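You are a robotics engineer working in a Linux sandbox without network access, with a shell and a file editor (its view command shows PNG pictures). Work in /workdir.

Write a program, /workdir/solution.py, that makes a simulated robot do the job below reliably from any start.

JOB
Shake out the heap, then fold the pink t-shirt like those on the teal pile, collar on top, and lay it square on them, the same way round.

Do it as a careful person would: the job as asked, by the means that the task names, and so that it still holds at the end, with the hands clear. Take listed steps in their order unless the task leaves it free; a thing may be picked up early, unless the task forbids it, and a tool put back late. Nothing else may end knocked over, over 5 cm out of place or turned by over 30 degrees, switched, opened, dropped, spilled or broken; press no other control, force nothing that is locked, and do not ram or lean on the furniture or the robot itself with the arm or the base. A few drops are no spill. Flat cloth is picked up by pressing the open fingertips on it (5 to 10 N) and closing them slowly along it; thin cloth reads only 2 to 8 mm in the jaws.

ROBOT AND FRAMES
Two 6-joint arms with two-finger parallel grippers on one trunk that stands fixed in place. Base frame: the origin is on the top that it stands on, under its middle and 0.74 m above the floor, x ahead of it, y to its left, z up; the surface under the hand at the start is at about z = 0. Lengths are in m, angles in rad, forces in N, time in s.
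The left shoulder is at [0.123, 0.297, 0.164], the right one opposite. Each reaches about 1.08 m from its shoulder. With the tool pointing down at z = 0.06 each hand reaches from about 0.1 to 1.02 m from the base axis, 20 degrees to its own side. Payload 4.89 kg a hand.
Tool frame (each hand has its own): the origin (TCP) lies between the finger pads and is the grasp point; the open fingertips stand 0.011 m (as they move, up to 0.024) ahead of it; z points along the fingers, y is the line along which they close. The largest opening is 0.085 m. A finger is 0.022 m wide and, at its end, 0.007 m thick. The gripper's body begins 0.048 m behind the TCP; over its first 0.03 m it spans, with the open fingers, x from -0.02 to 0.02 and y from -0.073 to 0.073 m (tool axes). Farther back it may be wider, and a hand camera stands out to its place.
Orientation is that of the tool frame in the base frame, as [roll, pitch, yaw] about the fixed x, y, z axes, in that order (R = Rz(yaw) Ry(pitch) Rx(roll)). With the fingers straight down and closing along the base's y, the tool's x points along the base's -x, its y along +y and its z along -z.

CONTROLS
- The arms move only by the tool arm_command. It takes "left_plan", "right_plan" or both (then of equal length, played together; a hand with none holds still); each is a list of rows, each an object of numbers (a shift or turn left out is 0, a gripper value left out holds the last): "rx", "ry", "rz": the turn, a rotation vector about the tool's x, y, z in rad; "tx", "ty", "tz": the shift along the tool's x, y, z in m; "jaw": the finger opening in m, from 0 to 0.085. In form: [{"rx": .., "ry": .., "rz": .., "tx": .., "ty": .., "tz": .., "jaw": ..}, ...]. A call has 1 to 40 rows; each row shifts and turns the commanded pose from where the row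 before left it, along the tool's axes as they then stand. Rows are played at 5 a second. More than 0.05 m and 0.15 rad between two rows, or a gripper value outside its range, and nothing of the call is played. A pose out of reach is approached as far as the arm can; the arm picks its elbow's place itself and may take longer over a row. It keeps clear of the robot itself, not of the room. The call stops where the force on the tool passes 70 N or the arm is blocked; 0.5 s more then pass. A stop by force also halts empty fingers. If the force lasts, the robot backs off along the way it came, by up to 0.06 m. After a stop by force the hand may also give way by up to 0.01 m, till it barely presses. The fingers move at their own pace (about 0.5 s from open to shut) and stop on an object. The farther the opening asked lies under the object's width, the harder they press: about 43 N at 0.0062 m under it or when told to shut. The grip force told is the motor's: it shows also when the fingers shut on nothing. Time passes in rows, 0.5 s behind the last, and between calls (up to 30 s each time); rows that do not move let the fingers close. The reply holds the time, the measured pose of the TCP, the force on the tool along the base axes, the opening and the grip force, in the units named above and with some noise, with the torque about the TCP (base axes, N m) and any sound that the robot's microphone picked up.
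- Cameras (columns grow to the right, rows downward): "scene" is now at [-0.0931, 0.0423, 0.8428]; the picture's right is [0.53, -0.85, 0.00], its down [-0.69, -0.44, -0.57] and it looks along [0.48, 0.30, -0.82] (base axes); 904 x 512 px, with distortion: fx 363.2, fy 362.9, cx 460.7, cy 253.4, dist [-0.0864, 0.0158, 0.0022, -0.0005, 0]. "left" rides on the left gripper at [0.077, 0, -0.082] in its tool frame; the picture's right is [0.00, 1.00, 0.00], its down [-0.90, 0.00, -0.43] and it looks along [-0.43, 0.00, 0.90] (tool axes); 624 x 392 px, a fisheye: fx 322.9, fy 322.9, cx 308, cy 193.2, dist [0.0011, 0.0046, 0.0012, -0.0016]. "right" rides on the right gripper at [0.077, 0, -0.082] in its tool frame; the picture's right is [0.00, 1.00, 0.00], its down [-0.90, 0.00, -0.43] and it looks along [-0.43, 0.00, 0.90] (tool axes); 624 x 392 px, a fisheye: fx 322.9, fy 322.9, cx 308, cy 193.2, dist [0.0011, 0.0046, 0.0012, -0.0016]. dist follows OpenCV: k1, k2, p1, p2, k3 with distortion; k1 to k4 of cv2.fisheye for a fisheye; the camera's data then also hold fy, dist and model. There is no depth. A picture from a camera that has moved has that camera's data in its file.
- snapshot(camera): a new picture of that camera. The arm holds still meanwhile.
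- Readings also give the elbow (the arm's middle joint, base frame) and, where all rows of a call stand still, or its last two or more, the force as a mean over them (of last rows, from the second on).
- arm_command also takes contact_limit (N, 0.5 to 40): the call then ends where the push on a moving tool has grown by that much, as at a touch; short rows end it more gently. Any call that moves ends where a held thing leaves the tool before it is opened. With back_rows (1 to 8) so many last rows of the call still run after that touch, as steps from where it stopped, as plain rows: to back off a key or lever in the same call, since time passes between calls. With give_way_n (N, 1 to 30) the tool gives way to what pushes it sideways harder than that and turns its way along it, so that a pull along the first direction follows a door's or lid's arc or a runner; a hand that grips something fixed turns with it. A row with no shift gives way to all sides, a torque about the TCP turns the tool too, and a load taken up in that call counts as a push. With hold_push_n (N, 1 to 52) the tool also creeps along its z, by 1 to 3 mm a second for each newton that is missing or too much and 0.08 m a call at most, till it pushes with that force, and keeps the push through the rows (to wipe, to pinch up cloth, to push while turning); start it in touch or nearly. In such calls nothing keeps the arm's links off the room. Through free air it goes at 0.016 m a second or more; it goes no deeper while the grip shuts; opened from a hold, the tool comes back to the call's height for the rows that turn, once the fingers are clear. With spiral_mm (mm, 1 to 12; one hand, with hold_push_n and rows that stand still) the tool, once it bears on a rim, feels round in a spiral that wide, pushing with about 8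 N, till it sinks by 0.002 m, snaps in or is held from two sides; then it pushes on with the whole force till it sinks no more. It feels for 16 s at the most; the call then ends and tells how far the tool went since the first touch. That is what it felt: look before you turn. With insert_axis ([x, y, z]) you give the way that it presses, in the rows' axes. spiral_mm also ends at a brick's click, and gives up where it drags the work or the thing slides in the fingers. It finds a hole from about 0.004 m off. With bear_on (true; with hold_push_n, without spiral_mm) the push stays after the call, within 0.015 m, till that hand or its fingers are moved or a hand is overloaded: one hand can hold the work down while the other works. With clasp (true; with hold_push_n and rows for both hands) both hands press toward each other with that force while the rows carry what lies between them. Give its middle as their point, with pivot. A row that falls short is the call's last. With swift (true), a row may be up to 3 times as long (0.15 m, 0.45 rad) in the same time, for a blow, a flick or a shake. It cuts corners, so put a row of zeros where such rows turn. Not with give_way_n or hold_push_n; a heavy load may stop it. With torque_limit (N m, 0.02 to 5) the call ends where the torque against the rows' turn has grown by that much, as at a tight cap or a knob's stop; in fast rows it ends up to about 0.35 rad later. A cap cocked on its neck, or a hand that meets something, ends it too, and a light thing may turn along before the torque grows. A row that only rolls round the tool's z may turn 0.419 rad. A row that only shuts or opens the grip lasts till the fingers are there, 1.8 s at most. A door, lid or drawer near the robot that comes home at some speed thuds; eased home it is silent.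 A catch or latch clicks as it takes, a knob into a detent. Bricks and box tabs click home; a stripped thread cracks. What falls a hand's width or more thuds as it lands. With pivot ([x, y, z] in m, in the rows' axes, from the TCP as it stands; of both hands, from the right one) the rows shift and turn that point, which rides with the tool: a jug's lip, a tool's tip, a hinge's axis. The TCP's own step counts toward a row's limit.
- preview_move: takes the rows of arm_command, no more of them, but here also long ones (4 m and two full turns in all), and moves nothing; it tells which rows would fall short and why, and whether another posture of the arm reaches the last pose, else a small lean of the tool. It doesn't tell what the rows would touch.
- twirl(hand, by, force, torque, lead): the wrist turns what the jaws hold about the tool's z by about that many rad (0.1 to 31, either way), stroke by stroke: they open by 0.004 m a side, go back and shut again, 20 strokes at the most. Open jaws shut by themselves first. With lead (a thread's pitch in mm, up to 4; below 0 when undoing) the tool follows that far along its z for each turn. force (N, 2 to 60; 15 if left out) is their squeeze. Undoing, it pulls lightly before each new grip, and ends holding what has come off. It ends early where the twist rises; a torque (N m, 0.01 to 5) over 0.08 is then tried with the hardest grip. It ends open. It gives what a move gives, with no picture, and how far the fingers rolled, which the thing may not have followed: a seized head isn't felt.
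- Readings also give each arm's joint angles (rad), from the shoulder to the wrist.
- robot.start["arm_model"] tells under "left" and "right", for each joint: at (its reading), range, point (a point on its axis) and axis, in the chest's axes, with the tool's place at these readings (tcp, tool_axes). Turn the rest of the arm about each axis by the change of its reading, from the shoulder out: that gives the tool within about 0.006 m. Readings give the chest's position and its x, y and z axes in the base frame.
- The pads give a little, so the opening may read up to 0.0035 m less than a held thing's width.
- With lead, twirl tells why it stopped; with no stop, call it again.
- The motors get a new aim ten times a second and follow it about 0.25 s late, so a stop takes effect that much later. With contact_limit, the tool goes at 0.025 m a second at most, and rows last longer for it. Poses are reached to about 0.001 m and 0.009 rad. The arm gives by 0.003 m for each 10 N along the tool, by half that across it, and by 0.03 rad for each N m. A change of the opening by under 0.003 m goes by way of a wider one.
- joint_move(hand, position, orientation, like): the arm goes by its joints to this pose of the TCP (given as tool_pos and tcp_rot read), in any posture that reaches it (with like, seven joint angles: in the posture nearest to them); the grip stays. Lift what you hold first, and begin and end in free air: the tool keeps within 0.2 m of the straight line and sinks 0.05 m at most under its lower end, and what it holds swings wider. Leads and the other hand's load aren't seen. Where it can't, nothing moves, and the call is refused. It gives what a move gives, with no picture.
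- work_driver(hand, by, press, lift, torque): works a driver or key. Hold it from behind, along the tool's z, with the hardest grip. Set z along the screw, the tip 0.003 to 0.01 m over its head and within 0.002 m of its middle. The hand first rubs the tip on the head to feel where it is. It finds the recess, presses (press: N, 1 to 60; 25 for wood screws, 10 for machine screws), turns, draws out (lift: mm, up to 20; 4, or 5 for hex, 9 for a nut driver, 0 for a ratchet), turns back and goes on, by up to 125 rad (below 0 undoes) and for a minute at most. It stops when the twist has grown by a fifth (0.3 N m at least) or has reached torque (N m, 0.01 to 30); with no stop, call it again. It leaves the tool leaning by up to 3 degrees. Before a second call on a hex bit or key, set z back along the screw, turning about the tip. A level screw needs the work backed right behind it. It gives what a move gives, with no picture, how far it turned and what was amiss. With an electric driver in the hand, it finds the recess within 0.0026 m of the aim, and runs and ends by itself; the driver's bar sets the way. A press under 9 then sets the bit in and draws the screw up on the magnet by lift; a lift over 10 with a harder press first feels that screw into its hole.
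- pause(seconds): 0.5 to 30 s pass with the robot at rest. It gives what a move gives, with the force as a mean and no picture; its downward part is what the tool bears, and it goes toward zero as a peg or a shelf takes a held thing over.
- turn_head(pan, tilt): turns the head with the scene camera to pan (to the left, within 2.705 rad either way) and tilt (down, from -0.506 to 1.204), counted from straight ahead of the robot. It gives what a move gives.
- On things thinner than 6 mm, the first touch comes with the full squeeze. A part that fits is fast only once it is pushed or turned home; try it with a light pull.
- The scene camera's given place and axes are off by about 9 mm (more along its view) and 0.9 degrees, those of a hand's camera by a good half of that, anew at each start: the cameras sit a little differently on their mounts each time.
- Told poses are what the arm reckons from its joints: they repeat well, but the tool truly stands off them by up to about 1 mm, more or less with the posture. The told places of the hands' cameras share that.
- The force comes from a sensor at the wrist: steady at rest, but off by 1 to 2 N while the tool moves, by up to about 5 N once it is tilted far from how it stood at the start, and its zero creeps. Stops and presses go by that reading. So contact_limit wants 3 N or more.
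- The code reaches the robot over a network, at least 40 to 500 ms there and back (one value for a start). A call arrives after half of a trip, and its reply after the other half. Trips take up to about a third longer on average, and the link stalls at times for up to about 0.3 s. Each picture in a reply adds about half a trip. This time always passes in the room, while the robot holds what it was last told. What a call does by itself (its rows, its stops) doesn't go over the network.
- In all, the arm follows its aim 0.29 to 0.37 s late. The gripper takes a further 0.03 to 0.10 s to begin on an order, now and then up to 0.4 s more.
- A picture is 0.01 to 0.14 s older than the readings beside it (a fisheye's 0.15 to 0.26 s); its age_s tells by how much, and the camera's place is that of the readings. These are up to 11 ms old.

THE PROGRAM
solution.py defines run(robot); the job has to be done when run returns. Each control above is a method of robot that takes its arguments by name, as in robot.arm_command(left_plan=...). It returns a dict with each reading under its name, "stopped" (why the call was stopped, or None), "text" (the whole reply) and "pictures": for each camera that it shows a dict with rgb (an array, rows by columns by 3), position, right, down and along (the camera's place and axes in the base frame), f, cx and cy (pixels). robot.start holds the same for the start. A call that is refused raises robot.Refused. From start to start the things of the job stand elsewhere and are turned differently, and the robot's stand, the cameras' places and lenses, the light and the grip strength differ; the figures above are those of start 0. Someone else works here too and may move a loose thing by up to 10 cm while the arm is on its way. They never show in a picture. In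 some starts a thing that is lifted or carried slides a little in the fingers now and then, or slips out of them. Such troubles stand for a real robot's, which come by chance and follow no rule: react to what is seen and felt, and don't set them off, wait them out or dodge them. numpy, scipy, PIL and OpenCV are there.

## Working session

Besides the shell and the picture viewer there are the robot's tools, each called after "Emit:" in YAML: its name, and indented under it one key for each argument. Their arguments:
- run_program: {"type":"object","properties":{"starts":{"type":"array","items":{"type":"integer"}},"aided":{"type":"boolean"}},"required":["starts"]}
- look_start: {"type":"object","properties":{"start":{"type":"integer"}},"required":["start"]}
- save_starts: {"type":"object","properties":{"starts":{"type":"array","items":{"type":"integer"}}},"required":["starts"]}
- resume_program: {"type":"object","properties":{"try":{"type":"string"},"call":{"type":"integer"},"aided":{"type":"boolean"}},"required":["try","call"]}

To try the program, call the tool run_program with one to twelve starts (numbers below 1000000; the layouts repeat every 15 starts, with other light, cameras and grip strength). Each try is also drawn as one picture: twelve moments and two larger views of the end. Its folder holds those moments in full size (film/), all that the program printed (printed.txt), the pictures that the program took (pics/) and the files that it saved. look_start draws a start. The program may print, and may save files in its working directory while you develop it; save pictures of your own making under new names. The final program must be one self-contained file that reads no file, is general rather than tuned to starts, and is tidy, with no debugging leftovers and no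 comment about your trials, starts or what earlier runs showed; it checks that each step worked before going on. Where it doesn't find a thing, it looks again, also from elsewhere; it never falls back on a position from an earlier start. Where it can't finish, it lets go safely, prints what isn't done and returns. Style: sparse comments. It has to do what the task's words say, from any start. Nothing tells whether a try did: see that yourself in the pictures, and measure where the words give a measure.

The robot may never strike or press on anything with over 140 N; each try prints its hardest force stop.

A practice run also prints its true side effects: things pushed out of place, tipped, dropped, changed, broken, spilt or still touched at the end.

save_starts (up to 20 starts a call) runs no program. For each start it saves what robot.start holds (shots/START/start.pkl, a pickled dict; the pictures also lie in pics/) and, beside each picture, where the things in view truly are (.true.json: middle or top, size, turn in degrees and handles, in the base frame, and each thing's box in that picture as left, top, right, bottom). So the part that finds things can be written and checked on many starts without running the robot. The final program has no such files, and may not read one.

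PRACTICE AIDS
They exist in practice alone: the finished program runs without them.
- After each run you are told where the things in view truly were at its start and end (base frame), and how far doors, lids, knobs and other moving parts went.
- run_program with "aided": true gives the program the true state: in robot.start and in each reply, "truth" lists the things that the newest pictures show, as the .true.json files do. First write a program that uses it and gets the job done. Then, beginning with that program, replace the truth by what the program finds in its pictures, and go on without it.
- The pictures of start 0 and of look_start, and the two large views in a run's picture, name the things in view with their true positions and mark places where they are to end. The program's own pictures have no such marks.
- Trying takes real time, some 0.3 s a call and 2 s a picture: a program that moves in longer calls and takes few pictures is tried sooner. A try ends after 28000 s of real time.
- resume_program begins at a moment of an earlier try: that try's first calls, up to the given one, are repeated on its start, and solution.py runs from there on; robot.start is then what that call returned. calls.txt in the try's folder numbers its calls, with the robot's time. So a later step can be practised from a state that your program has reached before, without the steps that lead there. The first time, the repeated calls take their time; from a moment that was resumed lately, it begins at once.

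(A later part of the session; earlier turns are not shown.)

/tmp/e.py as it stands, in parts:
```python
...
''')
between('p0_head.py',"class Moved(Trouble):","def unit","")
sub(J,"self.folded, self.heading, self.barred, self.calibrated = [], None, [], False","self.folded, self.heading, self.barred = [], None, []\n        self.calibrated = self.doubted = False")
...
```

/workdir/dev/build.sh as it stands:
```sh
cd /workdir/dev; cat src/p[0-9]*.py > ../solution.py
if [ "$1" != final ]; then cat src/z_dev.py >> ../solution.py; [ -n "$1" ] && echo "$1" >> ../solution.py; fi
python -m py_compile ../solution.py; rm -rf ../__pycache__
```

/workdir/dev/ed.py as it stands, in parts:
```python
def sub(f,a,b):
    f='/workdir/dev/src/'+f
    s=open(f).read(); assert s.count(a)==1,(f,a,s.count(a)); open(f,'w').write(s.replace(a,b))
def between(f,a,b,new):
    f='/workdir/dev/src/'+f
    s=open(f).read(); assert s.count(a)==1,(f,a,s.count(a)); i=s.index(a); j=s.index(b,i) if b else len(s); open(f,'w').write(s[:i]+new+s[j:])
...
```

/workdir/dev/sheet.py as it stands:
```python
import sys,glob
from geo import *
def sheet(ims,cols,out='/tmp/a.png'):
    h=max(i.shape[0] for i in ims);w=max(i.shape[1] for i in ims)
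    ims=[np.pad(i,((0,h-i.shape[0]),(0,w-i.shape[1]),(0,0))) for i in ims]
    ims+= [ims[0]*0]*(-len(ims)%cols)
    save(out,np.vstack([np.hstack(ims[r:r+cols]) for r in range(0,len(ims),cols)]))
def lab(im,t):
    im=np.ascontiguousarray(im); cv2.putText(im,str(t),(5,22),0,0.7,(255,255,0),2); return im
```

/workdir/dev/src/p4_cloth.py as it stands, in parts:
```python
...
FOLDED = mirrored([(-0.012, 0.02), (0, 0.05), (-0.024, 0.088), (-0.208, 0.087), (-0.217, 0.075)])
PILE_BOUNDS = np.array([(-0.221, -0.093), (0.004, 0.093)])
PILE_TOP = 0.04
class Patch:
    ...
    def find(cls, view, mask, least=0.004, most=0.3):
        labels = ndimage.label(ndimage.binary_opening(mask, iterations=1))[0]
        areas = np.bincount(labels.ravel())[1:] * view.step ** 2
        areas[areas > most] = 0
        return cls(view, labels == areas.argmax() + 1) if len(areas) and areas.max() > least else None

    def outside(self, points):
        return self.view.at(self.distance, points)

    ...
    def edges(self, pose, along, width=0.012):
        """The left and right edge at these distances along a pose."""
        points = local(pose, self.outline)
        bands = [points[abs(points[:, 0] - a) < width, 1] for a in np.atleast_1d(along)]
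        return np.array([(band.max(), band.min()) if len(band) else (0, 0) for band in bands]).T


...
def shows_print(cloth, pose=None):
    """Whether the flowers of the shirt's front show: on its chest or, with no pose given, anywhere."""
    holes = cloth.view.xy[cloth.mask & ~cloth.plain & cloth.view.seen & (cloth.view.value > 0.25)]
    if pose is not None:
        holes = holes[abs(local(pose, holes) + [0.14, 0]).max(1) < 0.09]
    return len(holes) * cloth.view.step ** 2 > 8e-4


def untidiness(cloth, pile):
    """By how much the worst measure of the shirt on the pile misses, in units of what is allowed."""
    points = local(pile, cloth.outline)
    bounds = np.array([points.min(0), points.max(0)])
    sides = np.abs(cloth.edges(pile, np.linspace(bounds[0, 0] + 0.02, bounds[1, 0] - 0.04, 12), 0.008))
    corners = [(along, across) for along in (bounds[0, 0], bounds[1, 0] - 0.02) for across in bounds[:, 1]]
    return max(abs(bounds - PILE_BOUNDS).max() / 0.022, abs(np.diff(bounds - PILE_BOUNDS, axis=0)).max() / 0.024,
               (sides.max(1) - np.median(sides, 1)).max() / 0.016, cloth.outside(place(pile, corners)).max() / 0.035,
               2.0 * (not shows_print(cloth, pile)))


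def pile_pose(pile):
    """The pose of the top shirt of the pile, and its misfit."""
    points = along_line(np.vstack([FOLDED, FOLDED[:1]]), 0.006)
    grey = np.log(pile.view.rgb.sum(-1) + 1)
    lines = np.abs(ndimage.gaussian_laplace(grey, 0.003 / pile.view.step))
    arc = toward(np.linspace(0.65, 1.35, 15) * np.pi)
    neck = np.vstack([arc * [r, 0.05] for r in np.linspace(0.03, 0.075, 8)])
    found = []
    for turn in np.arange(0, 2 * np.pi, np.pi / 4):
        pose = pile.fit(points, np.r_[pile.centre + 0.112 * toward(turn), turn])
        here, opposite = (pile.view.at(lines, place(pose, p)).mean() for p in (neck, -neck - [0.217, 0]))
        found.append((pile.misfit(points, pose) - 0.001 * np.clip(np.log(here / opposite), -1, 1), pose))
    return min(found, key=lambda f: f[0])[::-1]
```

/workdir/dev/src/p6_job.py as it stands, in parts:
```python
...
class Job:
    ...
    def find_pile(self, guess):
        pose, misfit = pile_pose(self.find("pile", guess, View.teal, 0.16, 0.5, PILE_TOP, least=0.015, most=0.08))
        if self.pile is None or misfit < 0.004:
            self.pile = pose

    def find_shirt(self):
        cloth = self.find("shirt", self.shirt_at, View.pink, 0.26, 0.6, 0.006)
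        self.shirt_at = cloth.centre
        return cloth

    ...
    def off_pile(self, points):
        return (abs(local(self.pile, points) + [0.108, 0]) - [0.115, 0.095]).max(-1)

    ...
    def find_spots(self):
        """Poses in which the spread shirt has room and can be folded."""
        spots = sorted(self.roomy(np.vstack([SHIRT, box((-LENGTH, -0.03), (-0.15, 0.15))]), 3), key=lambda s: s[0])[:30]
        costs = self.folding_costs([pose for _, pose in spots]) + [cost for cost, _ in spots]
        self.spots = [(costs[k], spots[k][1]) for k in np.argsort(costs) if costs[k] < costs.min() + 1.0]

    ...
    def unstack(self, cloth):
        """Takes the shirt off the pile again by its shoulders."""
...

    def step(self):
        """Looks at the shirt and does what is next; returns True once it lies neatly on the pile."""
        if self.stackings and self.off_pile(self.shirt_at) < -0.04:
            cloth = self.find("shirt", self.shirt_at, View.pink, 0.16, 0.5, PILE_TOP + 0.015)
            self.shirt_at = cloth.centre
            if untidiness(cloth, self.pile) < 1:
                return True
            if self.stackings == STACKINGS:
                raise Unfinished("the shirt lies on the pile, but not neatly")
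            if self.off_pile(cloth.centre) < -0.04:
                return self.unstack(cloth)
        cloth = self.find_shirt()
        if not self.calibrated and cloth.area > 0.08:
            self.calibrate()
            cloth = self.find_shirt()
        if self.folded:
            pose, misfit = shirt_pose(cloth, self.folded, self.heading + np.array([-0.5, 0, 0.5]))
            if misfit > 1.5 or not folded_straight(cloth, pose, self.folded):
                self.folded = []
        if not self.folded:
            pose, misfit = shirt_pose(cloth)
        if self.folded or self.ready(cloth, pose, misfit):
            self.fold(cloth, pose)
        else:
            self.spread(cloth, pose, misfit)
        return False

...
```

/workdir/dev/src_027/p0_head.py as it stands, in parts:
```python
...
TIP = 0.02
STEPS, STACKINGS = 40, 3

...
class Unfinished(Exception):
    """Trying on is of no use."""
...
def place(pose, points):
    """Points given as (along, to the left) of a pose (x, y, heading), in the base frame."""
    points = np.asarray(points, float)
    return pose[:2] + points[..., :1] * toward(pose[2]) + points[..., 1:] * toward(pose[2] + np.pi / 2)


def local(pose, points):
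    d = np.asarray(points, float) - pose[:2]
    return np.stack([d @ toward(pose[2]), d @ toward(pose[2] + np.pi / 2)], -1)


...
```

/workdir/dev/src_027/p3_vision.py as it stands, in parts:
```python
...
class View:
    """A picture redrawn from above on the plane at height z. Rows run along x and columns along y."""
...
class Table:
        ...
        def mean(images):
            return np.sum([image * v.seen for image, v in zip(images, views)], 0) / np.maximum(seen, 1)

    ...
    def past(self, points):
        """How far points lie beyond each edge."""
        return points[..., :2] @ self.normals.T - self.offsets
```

```bash
cd /workdir/dev; cat >> /tmp/e.py <<'E'
sub('p0_head.py',"STEPS, STACKINGS = 40, 3","STEPS = 60\nTIDINESS = (0.75, 0.8, 0.9, 1.0, 1.0)  # what each stacking in turn has to meet")
sub(C,"PILE_BOUNDS = np.array([(-0.221, -0.093), (0.004, 0.093)])","PILE_BOUNDS = np.array([(-0.221, -0.095), (0.004, 0.095)])")
between(C,"def untidiness","def pile_pose",'''def untidiness(cloth, pile, teal):
    """By how much the worst measure of the shirt on the pile misses, in units of what is allowed."""
    points = local(pile, cloth.outline)
    bounds = np.array([points.min(0), points.max(0)])
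    sides = np.abs(cloth.edges(pile, np.linspace(bounds[0, 0] + 0.02, bounds[1, 0] - 0.04, 12), 0.008))
    corners = [(along, across) for along in (bounds[0, 0], bounds[1, 0] - 0.02) for across in bounds[:, 1]]
    edge_error, size_error = abs(bounds - PILE_BOUNDS).max(), abs(np.diff(bounds - PILE_BOUNDS, axis=0)).max()
    jutting = (sides.max(1) - np.median(sides, 1)).max()
    rounding, uncovered = cloth.outside(place(pile, corners)).max(), cloth.outside(teal).max(initial=0)
    return max(edge_error / 0.022, size_error / 0.02, jutting / 0.015, rounding / 0.035, uncovered / 0.035,
               2.0 * (not shows_print(cloth, pile)))


''')
between(J,"    def step(self):","        cloth = self.find_shirt()\n        if not self.calibrated",'''    def teal_in(self, view):
        mask = view.teal() & (self.table.past(view.xy).max(-1) < -0.04)
        return view.xy[ndimage.binary_opening(mask, iterations=4)]

    def step(self):
        """Looks at the shirt and does what is next; returns True once it lies neatly on the pile."""
        if self.stackings and self.off_pile(self.shirt_at) < -0.04:
            cloth = self.find("shirt", self.shirt_at, View.pink, 0.16, 0.5, PILE_TOP + 0.02)
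            self.shirt_at = cloth.centre
            if untidiness(cloth, self.pile, self.teal_in(cloth.view)) < TIDINESS[self.stackings - 1]:
                return True
            if self.stackings == len(TIDINESS):
                raise Unfinished("the shirt lies on the pile, but not neatly")
            if self.off_pile(cloth.centre) < -0.04:
                return self.unstack(cloth)
''')
sub(J,'''        cloth = self.find_shirt()
        if not self.calibrated and''','''        cloth = self.find_shirt()
        teal = self.teal_in(cloth.view)
        if (self.off_pile(teal) > 0.05).sum() > 200:
            self.find_pile(teal.mean(0))
            self.find_spots()
        if not self.calibrated and''')
E
python - < /tmp/e.py; grep -n "STACKINGS\|Moved" src/*.py mock.py; sh build.sh "STEPS = 25"; FACE=0 STEPS=12 sh mocks.sh 0 7; sed -n 1,200p mock.py
```

```text
== 0: 0 cpu 17 lifts 0|The shirt lies folded on the pile.|
== 7: 7 cpu 16 lifts 0|The shirt lies folded on the pile.|
import sys,os,glob,pickle,json,time
import numpy as np
S0=int(sys.argv[1]); d=f'/tmp/mock{S0}'; os.makedirs(d,exist_ok=True); os.system(f'rm -f {d}/*'); os.chdir(d)
sys.path.insert(0,'/workdir/dev')
for f in sorted(glob.glob('/workdir/dev/src/p[0-9]*.py'))+['/workdir/dev/src/z_dev.py']: exec(compile(open(f).read(),f,'exec'))
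from geo import load
PILES={0:(0.129,-0.173,-0.165),1:(0.106,-0.208,-0.34),2:(0.064,-0.188,0.039),3:(0.163,-0.192,-0.175),4:(0.115,-0.205,0.055),5:(-0.026,-0.183,0.03),6:(0.162,-0.21,0.065),7:(0.333,0.004,-2.45),8:(0.021,-0.188,0.014),
 9:(0.098,-0.195,0.159),10:(0.037,-0.174,-0.204),11:(0.263,0.037,-2.881),12:(0.275,0.031,-2.124),13:(0.087,-0.183,-0.229),14:(0.269,0.061,-2.581)}
rng=np.random.default_rng(int(sys.argv[2]) if len(sys.argv)>2 else 0)
class Mock:
    class Refused(Exception): pass
    def __init__(s):
        s.start=pickle.load(open(f'/workdir/shots/{S0}/start.pkl','rb'))
        s.pose={a:(np.array(s.start[a+'_tool_pos']),Rotation.from_euler('xyz',s.start[a+'_tcp_rot']).as_matrix()) for a in SIDES}
        s.gap={a:0.085 for a in SIDES}; s.clock=0; s.pan=0
        p=np.array(PILES[S0]); s.pile=np.r_[place(p,[0.108,0]),p[2]]
        s.cloth=None; s.front=None; s.z=0.005
    def reply(s,**k):
        r={'stopped':None,'text':'','clock':s.clock,'pictures':{}}
        for a in SIDES:
            r[a+'_tool_pos']=s.pose[a][0]; r[a+'_tcp_rot']=Rotation.from_matrix(s.pose[a][1]).as_euler('xyz'); r[a+'_finger_gap']=s.gap[a]; r[a+'_force']=[0,0,0]
        return {**r,**k}
    def turn_head(s,pan,tilt): s.pan=pan; return s.reply()
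    def preview_move(s,**k): return {'text':'every row is in reach'}
    def snapshot(s,camera):
        if camera=='scene':
            return s.reply(pictures={'scene':load(f'/workdir/runs/{ {6:"019",9:"020",13:"020"}.get(S0,"013")}_start{S0}/pics/{int(round(s.pan))*2+6:03d}_scene.png')})
        if s.cloth is None:
            s.cloth=place(np.r_[_S['job'].shirt_at,rng.uniform(0,6.3)],[(0.15,0.02),(0.06,0.08),(-0.03,0.1),(-0.14,0.03),(-0.14,-0.02),(-0.02,-0.1),(0.07,-0.07),(0.15,-0.02)])
        p,R=s.pose[camera]
        c=dict(position=p+R@[0.077,0,-0.082],right=R@[0,1,0],down=R@unit(np.array([-0.9,0,-0.43])),along=R@unit(np.array([-0.43,0,0.9])),f=322.9,fy=322.9,cx=308,cy=193,dist=[0,0,0,0],model='fisheye')
        im=np.zeros((392,624,3),np.uint8)+np.uint8([190,150,95])
        def fill(poly,z,col):
            q=along_line(np.vstack([poly,poly[:1]]),0.005); uv=project(c,np.c_[q,np.full(len(q),z)]); uv=uv[uv[:,0]>-1e4]
            if len(uv)>2: cv2.fillPoly(im,[np.int32(uv*16)],col,cv2.LINE_AA,4)
        fill(place(s.pile,FOLDED),PILE_TOP,(40,140,140))
        ring=toward(np.linspace(0.6,1.4,12)*np.pi); fill(place(s.pile,np.vstack([ring*0.055,ring[::-1]*0.05])),PILE_TOP,(20,100,100))
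        fill(s.cloth,s.z,(220,90,150))
        if s.front is not None: fill(place(s.front,toward(np.linspace(0,6.3,9))*0.025+[-0.14,0]),s.z,(240,240,240))
        c['rgb']=im
        return s.reply(pictures={camera:c})
    def arm_command(s,left_plan=None,right_plan=None,swift=False,hold_push_n=None,contact_limit=None,**k):
        for a,plan in zip(SIDES,(left_plan,right_plan)):
            if not plan: continue
            assert len(plan)<=40
            p,R=s.pose[a]
            for r in plan:
                t=np.array([r.get(k,0) for k in('tx','ty','tz')]); w=np.array([r.get(k,0) for k in('rx','ry','rz')])
                assert np.linalg.norm(t)<=0.05*(1+2*swift) and np.linalg.norm(w)<=0.15*(1+2*swift),(t,w)
                p,R=p+R@t,R@Rotation.from_rotvec(w).as_matrix()
                if 'jaw' in r: s.gap[a]=r['jaw'] or (0.004 if p[2]<0.1 else 0)
            if hold_push_n: p=p+R[:,2]*0.012
            s.pose[a]=p,R
        s.clock+=len(left_plan or right_plan)*0.2+0.7
        return s.reply()
    def pause(s,seconds): s.clock+=seconds; return s.reply()
robot=Mock()
FULL=SHIRT.copy()
robot.face=bool(int(os.environ.get('FACE',1))); robot.hem=False
@_hook(Job,'lift_hem')
def _(f,self,*a):
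    robot.hem=True
    try: f(self,*a)
    finally: robot.hem=False
@_hook(Job,'take')
def _(f,self,route,used,cloth,*a,**k):
    g=route.states[route.marks['pinch']][:,:2]
    robot.left=np.sign(np.sin(heading(g[0]-g[1])-heading(g.mean(0)-cloth.centre)))
    f(self,route,used,cloth,*a,**k)
@_hook(Job,'put_down')
def _(f,self,*a,**k):
    f(self,*a,**k)
    lay=self.laid; robot.face^=bool(lay[3]!=robot.left)
    if robot.hem: pose=np.r_[place(lay,[0.015-LENGTH,0]),lay[2]+np.pi]; robot.cloth=place(pose,FULL); robot.pose_true=pose
    else: pose=np.r_[place(lay,[0.13,0]),lay[2]]; robot.cloth=place(pose,mirrored([(-0.11,0.24),(-0.17,0.2),(-0.19,0.154),(-LENGTH,0.154)]))
    robot.front=pose if robot.face else None
    _log('MOCK lay',pose,'hem',robot.hem,'same',lay[3]==robot.left,'front',robot.face)
@_hook(Job,'fold_side')
def _(f,self,cloth,pose,side,*a,**k):
    f(self,cloth,pose,side,*a,**k)
    q=local(robot.pose_true,robot.cloth); q=with_folds(q,[side]); robot.cloth=place(robot.pose_true,q)
@_hook(Job,'stack')
def _(f,self,*a,**k):
    f(self,*a,**k)
    robot.cloth=place(robot.pile,FOLDED); robot.front=robot.pile; robot.z=0.055
if os.environ.get('WHY'):
    src=open('/workdir/dev/why.py').read(); exec(src[src.index('NAMES=[]'):src.index('class R:')])
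    @_hook(Planner,'plan')
    def _(f,self,route,*a):
        r=f(self,route,*a)
        if not r and len(route.knots)>1: _log('WHY',str(a),why(self,route))
        return r
STEPS=int(os.environ.get('STEPS',8))
if os.environ.get('EXTRA'): exec(open(os.environ['EXTRA']).read()); sys.exit()
t=time.time(); run(robot); print(S0,'cpu',round(time.time()-t),'lifts',_S['job'].shakes)
```

```bash
cd /workdir/dev; tail -3 ../runs/027_start49/calls.txt;  tail -2 ../runs/027_start102/calls.txt; sh build.sh "STEPS = 4
def run(robot):
    job, k = _restore(robot, [('027_start49', 141), ('027_start102', 133)])
    job.doubted = False
    try:
        job.work()
    except Unfinished as e:
        print(e)
    except Exception:
        _tb.print_exc(file=_LOG)
        print(_tb.format_exc()[-600:])
"
```

```text
139 230.0 s arm_command
140 231.3 s arm_command
141 231.4 s snapshot
132 237.5 s arm_command
133 237.5 s snapshot
```

Emit:
resume_program:
  try: "027_start49"
  call: 141
  aided: true

```text
start 49: the program ran to its end; ended at 393 s after 84 calls; force stops 0; side effects: none; picture: runs/028_start49/film.png
truly, at the start (base frame, m): pink t-shirt middle [0.382, 0.395, 0.032], its own corners (two of the hem, then the upper outer ends) [[0.298, 0.376, 0.002], [0.374, 0.398, 0.002], [0.435, 0.298, 0.001], [0.322, 0.466, 0.001]], the middle of its top edge [0.473, 0.371, 0.002], 21% lying open; stick pin leaflet middle [0.574, 0.815, 0.353], turned -90.0 degrees
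truly, at the end (base frame, m): pink t-shirt middle [0.453, 0.067, 0.005], its own corners (two of the hem, then the upper outer ends) [[0.255, 0.245, 0.012], [0.218, -0.037, 0.007], [0.546, -0.168, 0.006], [0.568, 0.213, 0.001]], the middle of its top edge [0.638, 0.067, 0.002], 88% lying open; folded teal t-shirt middle [0.112, -0.207, 0.031], turned -87.0 degrees; folded teal t-shirt middle [0.123, -0.201, 0.01], turned -90.0 degrees
the shirt doesn't lie neatly folded on the pile
```

```bash
cd /workdir/dev; python sm.py 028; grep -E "cmd|chose|no way|!" ../runs/028_start49/log.txt | cut -c1-260 | head -30; python zoom.py 380 4 028_start49:1,2,3,4,5
```

```text
028_49: #1 U1.01 UNSTACK (4.0,3.7) s0.11 #2 m5.9 CORNERS (2.8,8.1) s0.46 #3 m3.5 HEM (4.3,4.7) s0.28 #4 m1.5 CORNERS (4.0,5.6) s0.33
[142  231.4]   chose look from above (0, Route(1 cost 0.003 strain 0.0002)) failed 0 cpu 0.1
[143  233.7]   cmd 1 {} stop None gap [30.1, 30.1] F [0.0, 0.0, -1.0] [0.0, 1.0, -0.0] at [[0.16, -0.23, 0.38, -0.43, -0.25, -0.0], [-0.05, -0.25, 0.28, 1.06, -0.16, 0.05]]
[144  235.1]   cmd 1 {} stop None gap [85.3, 30.1] F [0.0, 0.0, -0.0] [0.0, 1.0, -0.0] at [[0.16, -0.23, 0.38, -0.43, -0.25, -0.0], [-0.05, -0.25, 0.28, 1.06, -0.16, 0.05]]
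[147  235.1]       chose lift the shirt with both hands ((1, [0.578, 0.036, 0.0, 1.0]), Route(24 cost 0.572 strain 0.0030)) failed 0 cpu 1.0
[148  243.1]         cmd 22 {} stop None gap [35.3, 35.3] F [1.0, 1.0, 2.0] [0.0, 0.0, 0.0] at [[0.17, -0.14, 0.13, 0.03, 0.18, -0.3], [0.17, -0.26, 0.13, 3.13, 0.31, 0.05]]
[151  245.7]         cmd 8 {} stop None gap [35.7, 35.3] F [0.0, 1.0, 6.0] [-0.0, 2.0, 6.0] at [[0.17, -0.14, 0.05, -0.19, 0.16, 0.0], [0.17, -0.26, 0.05, 2.99, 0.34, 0.0]]
[152  249.1]         cmd 13 {hold_push_n: 10} stop None gap [4.0, 3.7] F [0.0, -3.0, 10.0] [1.0, 2.0, 9.0] at [[0.17, -0.14, 0.05, -0.19, 0.17, -0.01], [0.17, -0.26, 0.05, 2.99, 0.33, -0.0]]
[153  255.0]       cmd 26 {} stop None gap [3.7, 3.1] F [1.0, -1.0, -0.0] [0.0, 4.0, -1.0] at [[0.12, 0.09, 0.47, 0.02, -0.06, -0.27], [0.12, -0.02, 0.47, 3.17, -0.04, -0.16]]
[154  256.3]         cmd 5 {contact_limit: 3.0000} stop stopped in row 3 (right hand): the force on the tool changed by as much as was asked; the commanded pose now lies on the row's line, as far along as the tool got gap [3.7, 3.1] F [1.0, -2.0, 0.0] [0.0, 5.
[155  257.2]         cmd 1 {} stop None gap [3.7, 3.1] F [0.0, 1.0, 0.0] [0.0, 1.0, -1.0] at [[0.12, 0.09, 0.47, 0.02, -0.06, -0.27], [0.12, -0.02, 0.47, 3.17, -0.04, -0.16]]
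[156  260.0]         cmd 10 {swift: True} stop None gap [3.7, 3.1] F [1.0, 0.0, 0.0] [-0.0, 1.0, -1.0] at [[0.12, 0.09, 0.47, 0.02, -0.07, -0.27], [0.12, -0.02, 0.47, 3.17, -0.04, -0.17]]
[157  260.0]         chose lay the shirt down ([0.578, 0.036, 0.0, 1.0], Route(13 cost 0.171 strain 0.0000)) failed 0 cpu 0.1
[158  261.3]         cmd 2 {} stop None gap [3.7, 3.1] F [1.0, -0.0, 0.0] [0.0, 1.0, -2.0] at [[0.12, 0.09, 0.48, 0.1, -0.14, -0.28], [0.12, -0.02, 0.48, 3.25, -0.12, -0.22]]
[160  270.0]         cmd 27 {} stop None gap [3.7, 3.1] F [0.0, 0.0, 1.0] [-0.0, 2.0, -1.0] at [[0.58, 0.09, 0.02, 0.08, -0.15, -0.18], [0.58, -0.02, 0.02, 3.22, -0.32, -0.2]]
[161  271.2]         cmd 1 {} stop None gap [29.5, 30.1] F [1.0, 1.0, 0.0] [-0.0, 1.0, -2.0] at [[0.58, 0.09, 0.02, 0.08, -0.15, -0.18], [0.58, -0.02, 0.02, 3.22, -0.32, -0.2]]
[162  272.8]         cmd 4 {} stop None gap [29.5, 30.1] F [1.0, 1.0, 0.0] [-1.0, 1.0, -2.0] at [[0.59, 0.1, 0.13, 0.12, -0.06, -0.15], [0.59, -0.02, 0.14, 3.18, -0.29, -0.17]]
[163  272.8]   chose look from above (0, Route(1 cost 0.038 strain 0.0000)) failed 0 cpu 0.1
[164  276.1]   cmd 10 {} stop None gap [29.5, 30.1] F [1.0, -0.0, 0.0] [0.0, 1.0, -2.0] at [[0.41, 0.04, 0.48, 0.14, -0.24, -0.0], [0.56, -0.04, 0.25, 3.13, -0.09, -0.15]]
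[165  277.5]   cmd 1 {} stop None gap [85.3, 30.1] F [1.0, 0.0, 0.0] [0.0, 1.0, -1.0] at [[0.41, 0.04, 0.48, 0.14, -0.25, -0.0], [0.56, -0.04, 0.25, 3.13, -0.09, -0.15]]
[168  277.5]           chose lift the shirt with both hands ((1, [0.478, 0.235, 0.785, 1.0]), Route(27 cost 0.280 strain 0.0000)) failed 0 cpu 0.6
[169  283.8]             cmd 15 {} stop None gap [34.7, 35.3] F [1.0, -0.0, 0.0] [-0.0, 0.0, -2.0] at [[0.23, -0.07, 0.13, -1.05, 0.07, -0.06], [0.57, 0.12, 0.13, 2.09, 0.03, -0.06]]
[172  286.0]             cmd 6 {} stop None gap [34.7, 35.3] F [1.0, 1.0, 1.0] [0.0, 1.0, -1.0] at [[0.23, -0.07, 0.01, -1.05, 0.03, -0.0], [0.57, 0.12, 0.01, 2.09, 0.02, -0.01]]
[173  288.4]             cmd 8 {hold_push_n: 7} stop None gap [2.8, 8.1] F [2.0, 1.0, 5.0] [-1.0, -0.0, 8.0] at [[0.23, -0.07, 0.01, -1.06, 0.03, 0.0], [0.57, 0.13, 0.01, 2.09, 0.01, 0.0]]
[174  294.2]           cmd 24 {} stop None gap [2.5, 2.8] F [1.0, -1.0, -0.0] [0.0, 2.0, -1.0] at [[0.05, 0.08, 0.42, -2.3, -0.0, -0.03], [0.33, -0.19, 0.42, 0.84, 0.01, -0.01]]
[175  297.0]             cmd 10 {contact_limit: 3.0000} stop stopped in row 10 (left hand): the force on the tool changed by as much as was asked; the commanded pose now lies on the row's line, as far along as the tool got gap [2.5, 2.8] F [2.0, -1.0, -1.0] [-
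[176  298.0]             cmd 1 {} stop None gap [2.5, 2.8] F [1.0, -0.0, -1.0] [-1.0, 1.0, -1.0] at [[0.03, 0.11, 0.42, -2.29, -0.0, -0.03], [0.35, -0.22, 0.42, 0.84, 0.0, -0.01]]
[177  300.8]             cmd 10 {swift: True} stop None gap [2.5, 2.8] F [1.0, -1.0, -1.0] [-0.0, 1.0, -2.0] at [[0.03, 0.11, 0.42, -2.3, -0.0, -0.03], [0.35, -0.21, 0.42, 0.84, 0.01, -0.01]]
[178  300.8]             chose lay the shirt down ([0.557, 0.141, 0.393, 1.0], Route(13 cost 0.128 strain 0.0000)) failed 0 cpu 0.1
[179  303.2]             cmd 4 {} stop None gap [2.5, 2.8] F [1.0, -1.0, -1.0] [0.0, 1.0, -1.0] at [[0.1, 0.19, 0.42, -2.62, -0.0, -0.05], [0.27, -0.22, 0.42, 0.51, 0.0, -0.01]]
[181  311.3]             cmd 24 {} stop None gap [2.5, 2.8] F [0.0, -1.0, -0.0] [-1.0, 1.0, -0.0] at [[0.47, 0.35, 0.02, -2.68, -0.01, -0.03], [0.64, -0.07, 0.02, 0.44, 0.18, -0.06]]Traceback (most recent call last):
  File "/workdir/dev/zoom.py", line 25, in <module>
    v=view_of(run,int(n)); P=Patch.find(v,v.pink())
  File "/workdir/dev/zoom.py", line 14, in view_of
    L=looks(run); n=n if n>0 else max(L)+1+n; f,c=L[n]; cam,balls,a,k=pickle.load(open(f,'rb'))
                                                  ~^^^
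KeyError: 5
```

View /tmp/a.png

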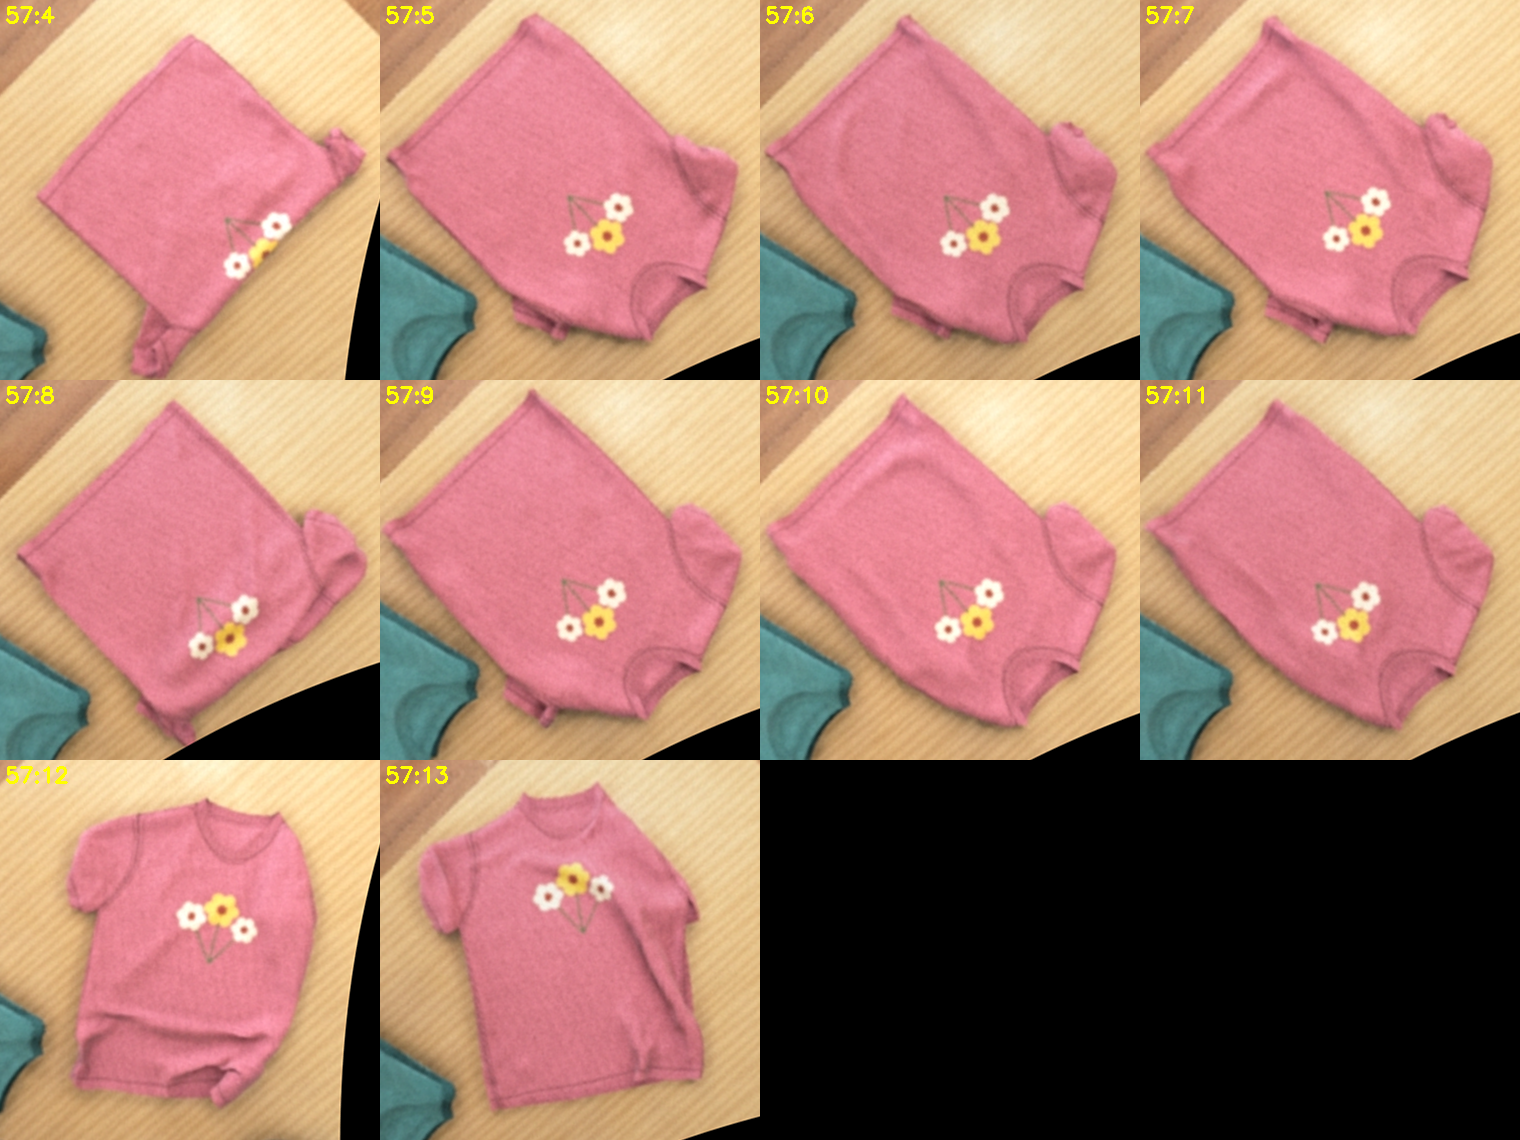

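View /workdir/runs/028_start49/film.png

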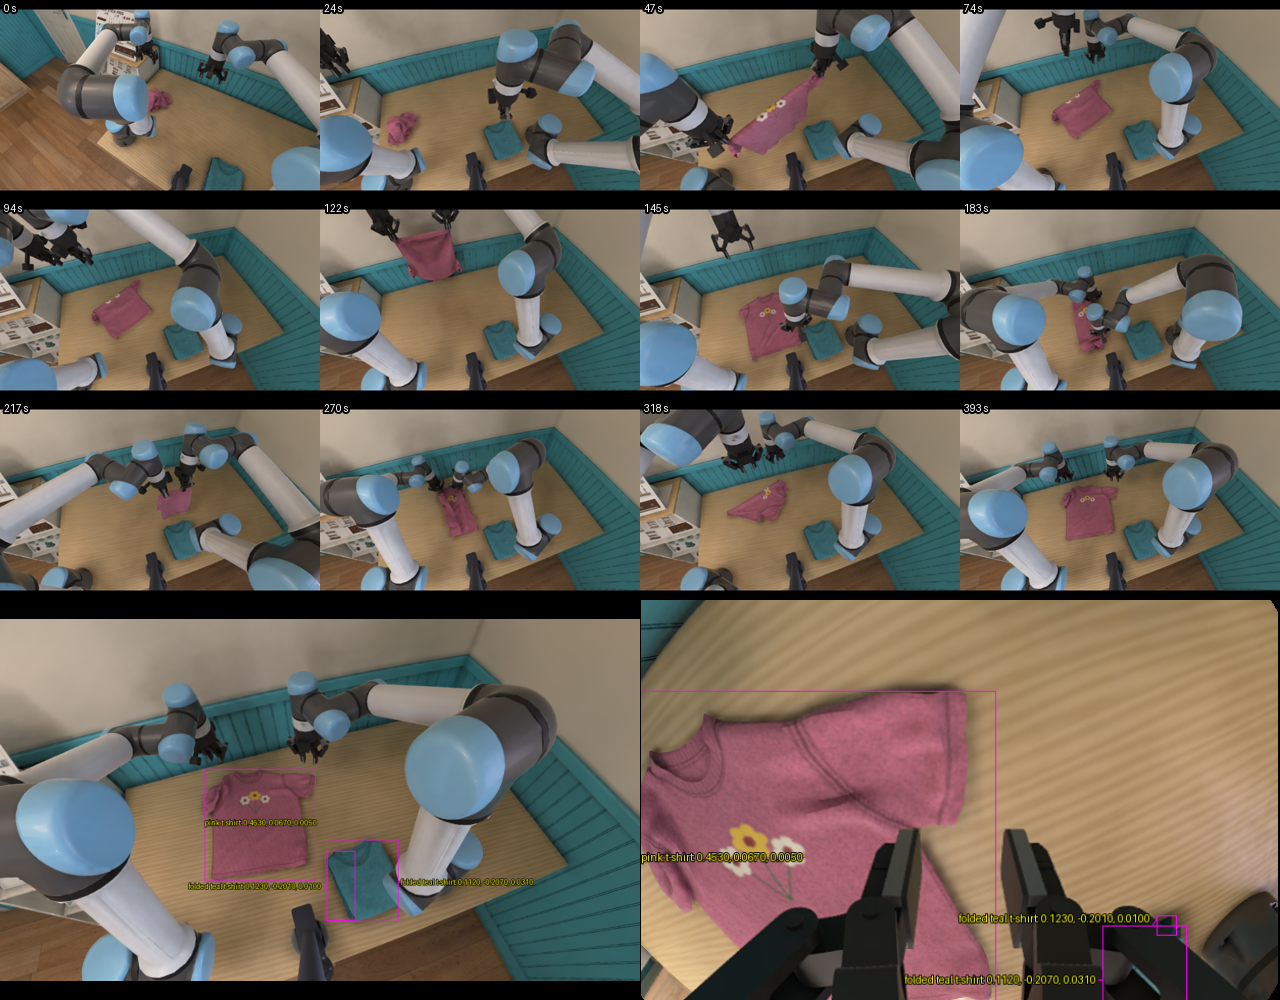

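```bash
cd /workdir/dev; python zoom.py 380 4 028_start49:1,2,3,4
```

```text
(no output)
```

View /tmp/a.png

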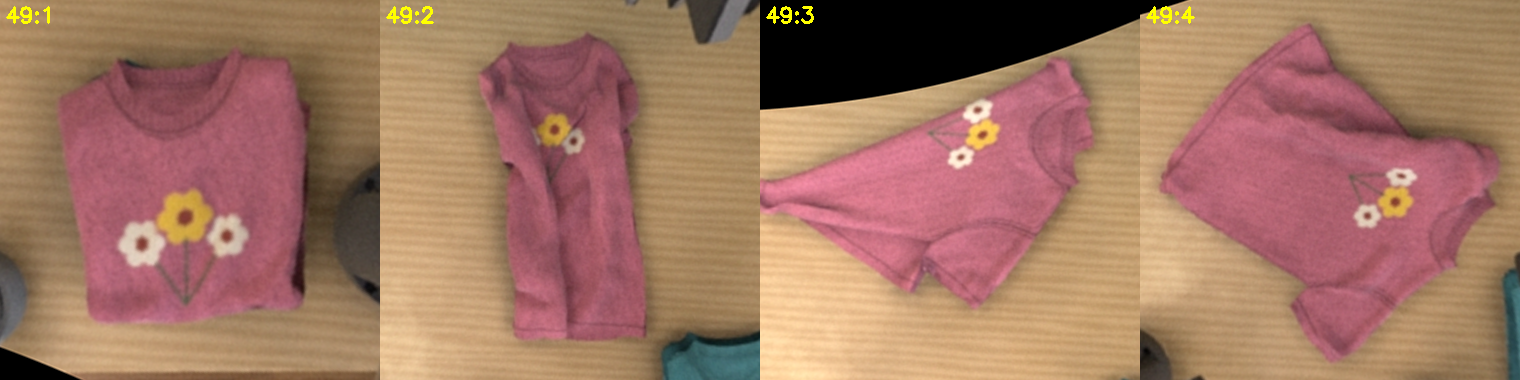

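```bash
cd /workdir/dev; cat src/p1_arm.py; cat src/p[0-9]*.py | awk 'length>120{print length": "$0}'; python -m pyflakes --version; python -m flake8 --version; python -m black --version
```

```text
# ---------------------------------------------------------------- arms

def tool_pose(state):
    angles = state[..., 3:].reshape(-1, 3) * [1, -1, 1]
    axes = Rotation.from_euler("ZYX", angles).as_matrix().reshape(state.shape[:-1] + (3, 3)) * [-1, 1, -1]
    return state[..., :3] - TIP * axes[..., 2], axes


def gaps(a, ra, b, rb):
    squares = dot(a, a)[..., None] + dot(b, b)[..., None, :] - 2 * a @ np.swapaxes(b, -1, -2)
    return np.sqrt(np.maximum(squares, 1e-9)) - ra[..., None] - rb[..., None, :]


class Arm:
    """Inverse kinematics of one arm, and its shape as a chain of balls."""
    RADII = np.repeat([0.065, 0.068, 0.052, 0.066, 0.056, 0.045, 0.046, 0.03, 0.02, 0.024],
                      [3, 2, 4, 2, 1, 5, 9, 2, 2, 1])
    ROOT, ELBOW, WRIST, KNUCKLE, HAND, FINGERS = 5, 12, 17, 19, 24, slice(28, 30)

    def __init__(self, model, chest):
        points, tcp = np.array(model["point"]) + chest, np.array(model["tcp"]) + chest
        across, wrist = np.array(model["axis"][1]), np.array(model["axis"][5])
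        self.base = points[0]
        self.side = np.sign(self.base[1])
        self.shoulder = abs((points[1] - points[0]) @ across)
        self.offset = abs((points[5] - points[0]) @ across)
        self.upper = np.linalg.norm(np.cross(points[3] - points[1], across))
        self.fore = np.linalg.norm(np.cross(points[4] - points[3], across))
        self.link = abs((points[6] - points[5]) @ wrist)
        self.hand = np.linalg.norm(np.cross(tcp - points[5], wrist))
        self.limits = np.array(model["range"])[[0, 1, 3, 4, 5, 6]] + [0.1, -0.1]
        self.limits[4] = 0.4, np.pi - 0.4

    def solve(self, state):
        """Joint angles, how far the wrist lies outside its reach (two ways), and the balls' centres."""
        tcp, axes = tool_pose(state)
        x, y, z = axes[..., 0], axes[..., 1], axes[..., 2]
        wrist = tcp - self.hand * z
        d = wrist - self.base
        radius = np.hypot(d[..., 0], d[..., 1])
        swing = heading(d) + self.side * np.arcsin(np.minimum(self.offset / radius, 1))
        ahead = np.stack([np.cos(swing), np.sin(swing), 0 * swing], -1)
        inward = -self.side * np.cross(UP, ahead)
        link = unit(np.cross(z, np.cross(UP, ahead)))
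        knuckle = wrist - self.link * link
        out, up = dot(knuckle - self.base, ahead), knuckle[..., 2] - self.base[2]
        reach = np.hypot(out, up)
        bend = np.arccos(np.clip((reach ** 2 - self.upper ** 2 - self.fore ** 2) / (2 * self.upper * self.fore), -1, 1))
        lift = np.arctan2(out, up) - np.arctan2(self.fore * np.sin(bend), self.upper + self.fore * np.cos(bend))
        twist = state[..., 3] - swing
        twist += wrap(np.arctan2(dot(np.cross(link, x), z), -dot(link, x)) - twist)
        joints = np.stack([-self.side * swing, lift, bend, lift + bend + np.arctan2(link[..., 2], dot(link, ahead)),
                           np.arccos(np.clip(dot(z, inward), -1, 1)), self.side * twist], -1)
        base = self.base + 0 * ahead
        elbow = base + self.upper * (ahead * np.sin(lift)[..., None] + UP * np.cos(lift)[..., None])
        fore_end = knuckle - self.offset * inward

        def chain(a, b, n):
            return [a + (b - a) * t for t in np.linspace(0, 1, n)]

        balls = (chain(base - 0.12 * UP, base + 0.02 * UP, 3) + [base + 0.07 * inward, base + 0.155 * inward]
                 + chain(base + self.shoulder * inward, elbow + self.shoulder * inward, 6)[1:-1]
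                 + [elbow + k * inward for k in (0.155, 0.08, 0.015)] + chain(elbow, fore_end, 7)[1:-1]
                 + chain(fore_end - 0.02 * inward, knuckle, 3) + [knuckle - 0.03 * link, wrist]
                 + chain(wrist - 0.02 * z, tcp - 0.15 * z, 3) + [tcp - 0.017 * x - 0.099 * z]
                 + [tcp - 0.055 * z + k * y for k in (0.042, -0.042)] + [tcp + k * y for k in (0.018, -0.018)]
                 + [tcp + 0.078 * x - 0.096 * z])
        beyond = np.stack([reach - (self.upper + self.fore - 0.025), self.offset + 0.07 - radius], -1)
        return joints, beyond, np.stack(balls, -2)

    def winding(self, states):
        """The whole turns of yaw that are to be taken off these states to keep the last joint in its range."""
        twist = self.side * self.solve(states)[0][..., 5]
        return 2 * np.pi * np.round((twist.max() + twist.min()) / (4 * np.pi))


121:         outline = max(cv2.findContours(self.mask.astype(np.uint8), cv2.RETR_EXTERNAL, cv2.CHAIN_APPROX_NONE)[0], key=len)
131:         self.hands.call("turn_head", pan=float(heading(place(self.table.pose, self.table.extent.mean(1)) - POST[3, :2])), tilt=1.0)
135:             patch = Patch.find(view, colour(view) & (self.table.past(view.xy).max(-1) < (0.08 if colour is View.pink else 0)), **areas)
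128:         return np.maximum(np.max([self.table.past(points).max(-1) + 0.025, 0.025 - self.off_pile(points), robot], 0), 0).max(-1)
123:             costs += 3 * np.exp(-((poses - pose)[:, :2] ** 2).sum(1) / 0.1 ** 2 - (wrap(poses[:, 2] - pose[2]) / 0.4) ** 2)
127:         detours += [[np.where(idle, rest, now), np.where(idle, rest, goal)] for rest in rests for idle in np.eye(2)[..., None]]
125:         route.to(np.where(used[:, None], aim, route.end), firmness(used, firm), firmness(used, firm if way is None else way),
154:             aim[:, :2] = (first[:, :2] + share * (points - first[:, :2])).mean(0) + np.outer((-span / 2, span / 2), toward(line_of(first) + share * turn))
123:             route.to(aim, TRACK if share == 1 else CARRY, CARRY, mark, span=span + max(gained, 0) * (share < 1), hang=hang)
126:                 route.to(moved(now, spread * (between - span_of(now))), CARRY * [3, 3, 1, 3, 3, 3], mark="wide", span=between)
121:             states = [np.where(used[:, None], moved(now, size * a * ahead, now[:, 2] + size * z), now) for a, z in jolts]
128:         return sorted(((cost + 0.03 * (line_of(self.lay_points(lay, span)) - line_of(points)) ** 2, lay) for cost, lay in lays),
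127:         picks = [(order, self.grip(points[::order], self.touch_height(points[::order]), heading(points[1] - points[0]), flips))
149:         options = sorted(((cost + more + 0.004 * (abs(aim[:, 3] - heading(aim[:, :2] - self.hands.bases)) ** 2).sum() + 0.05 * rank, order, aim, lay)
126:         others = lays[order] if exact else self.near_lays(self.free_lays(BOTH, span, depth, [lay[3]]), self.hands.state, span)
139:             aims = [np.where(used[:, None], self.grip(points, self.touch_height(points), heading(point - cloth.centre) + np.pi / 2, flips),
122:                                           for _, used, aim, lay in sorted(options, key=lambda o: o[0])), "lift the shirt")
122:             lays = [(cost, np.r_[place(spot, [0.015 - LENGTH, 0]), spot[2] + np.pi, -order]) for cost, spot in self.spots]
126:         """Takes the shirt by its sleeves where they show and lays it front up, else by far corners that weren't just held."""
124:             return span_of(corners[pair]) + trailing[pair].max() + (luck - 0.2 * shares)[pair].sum() - just_held[pair].all()
python3.13: No module named pyflakes
python3.13: No module named flake8
python3.13: No module named black
```

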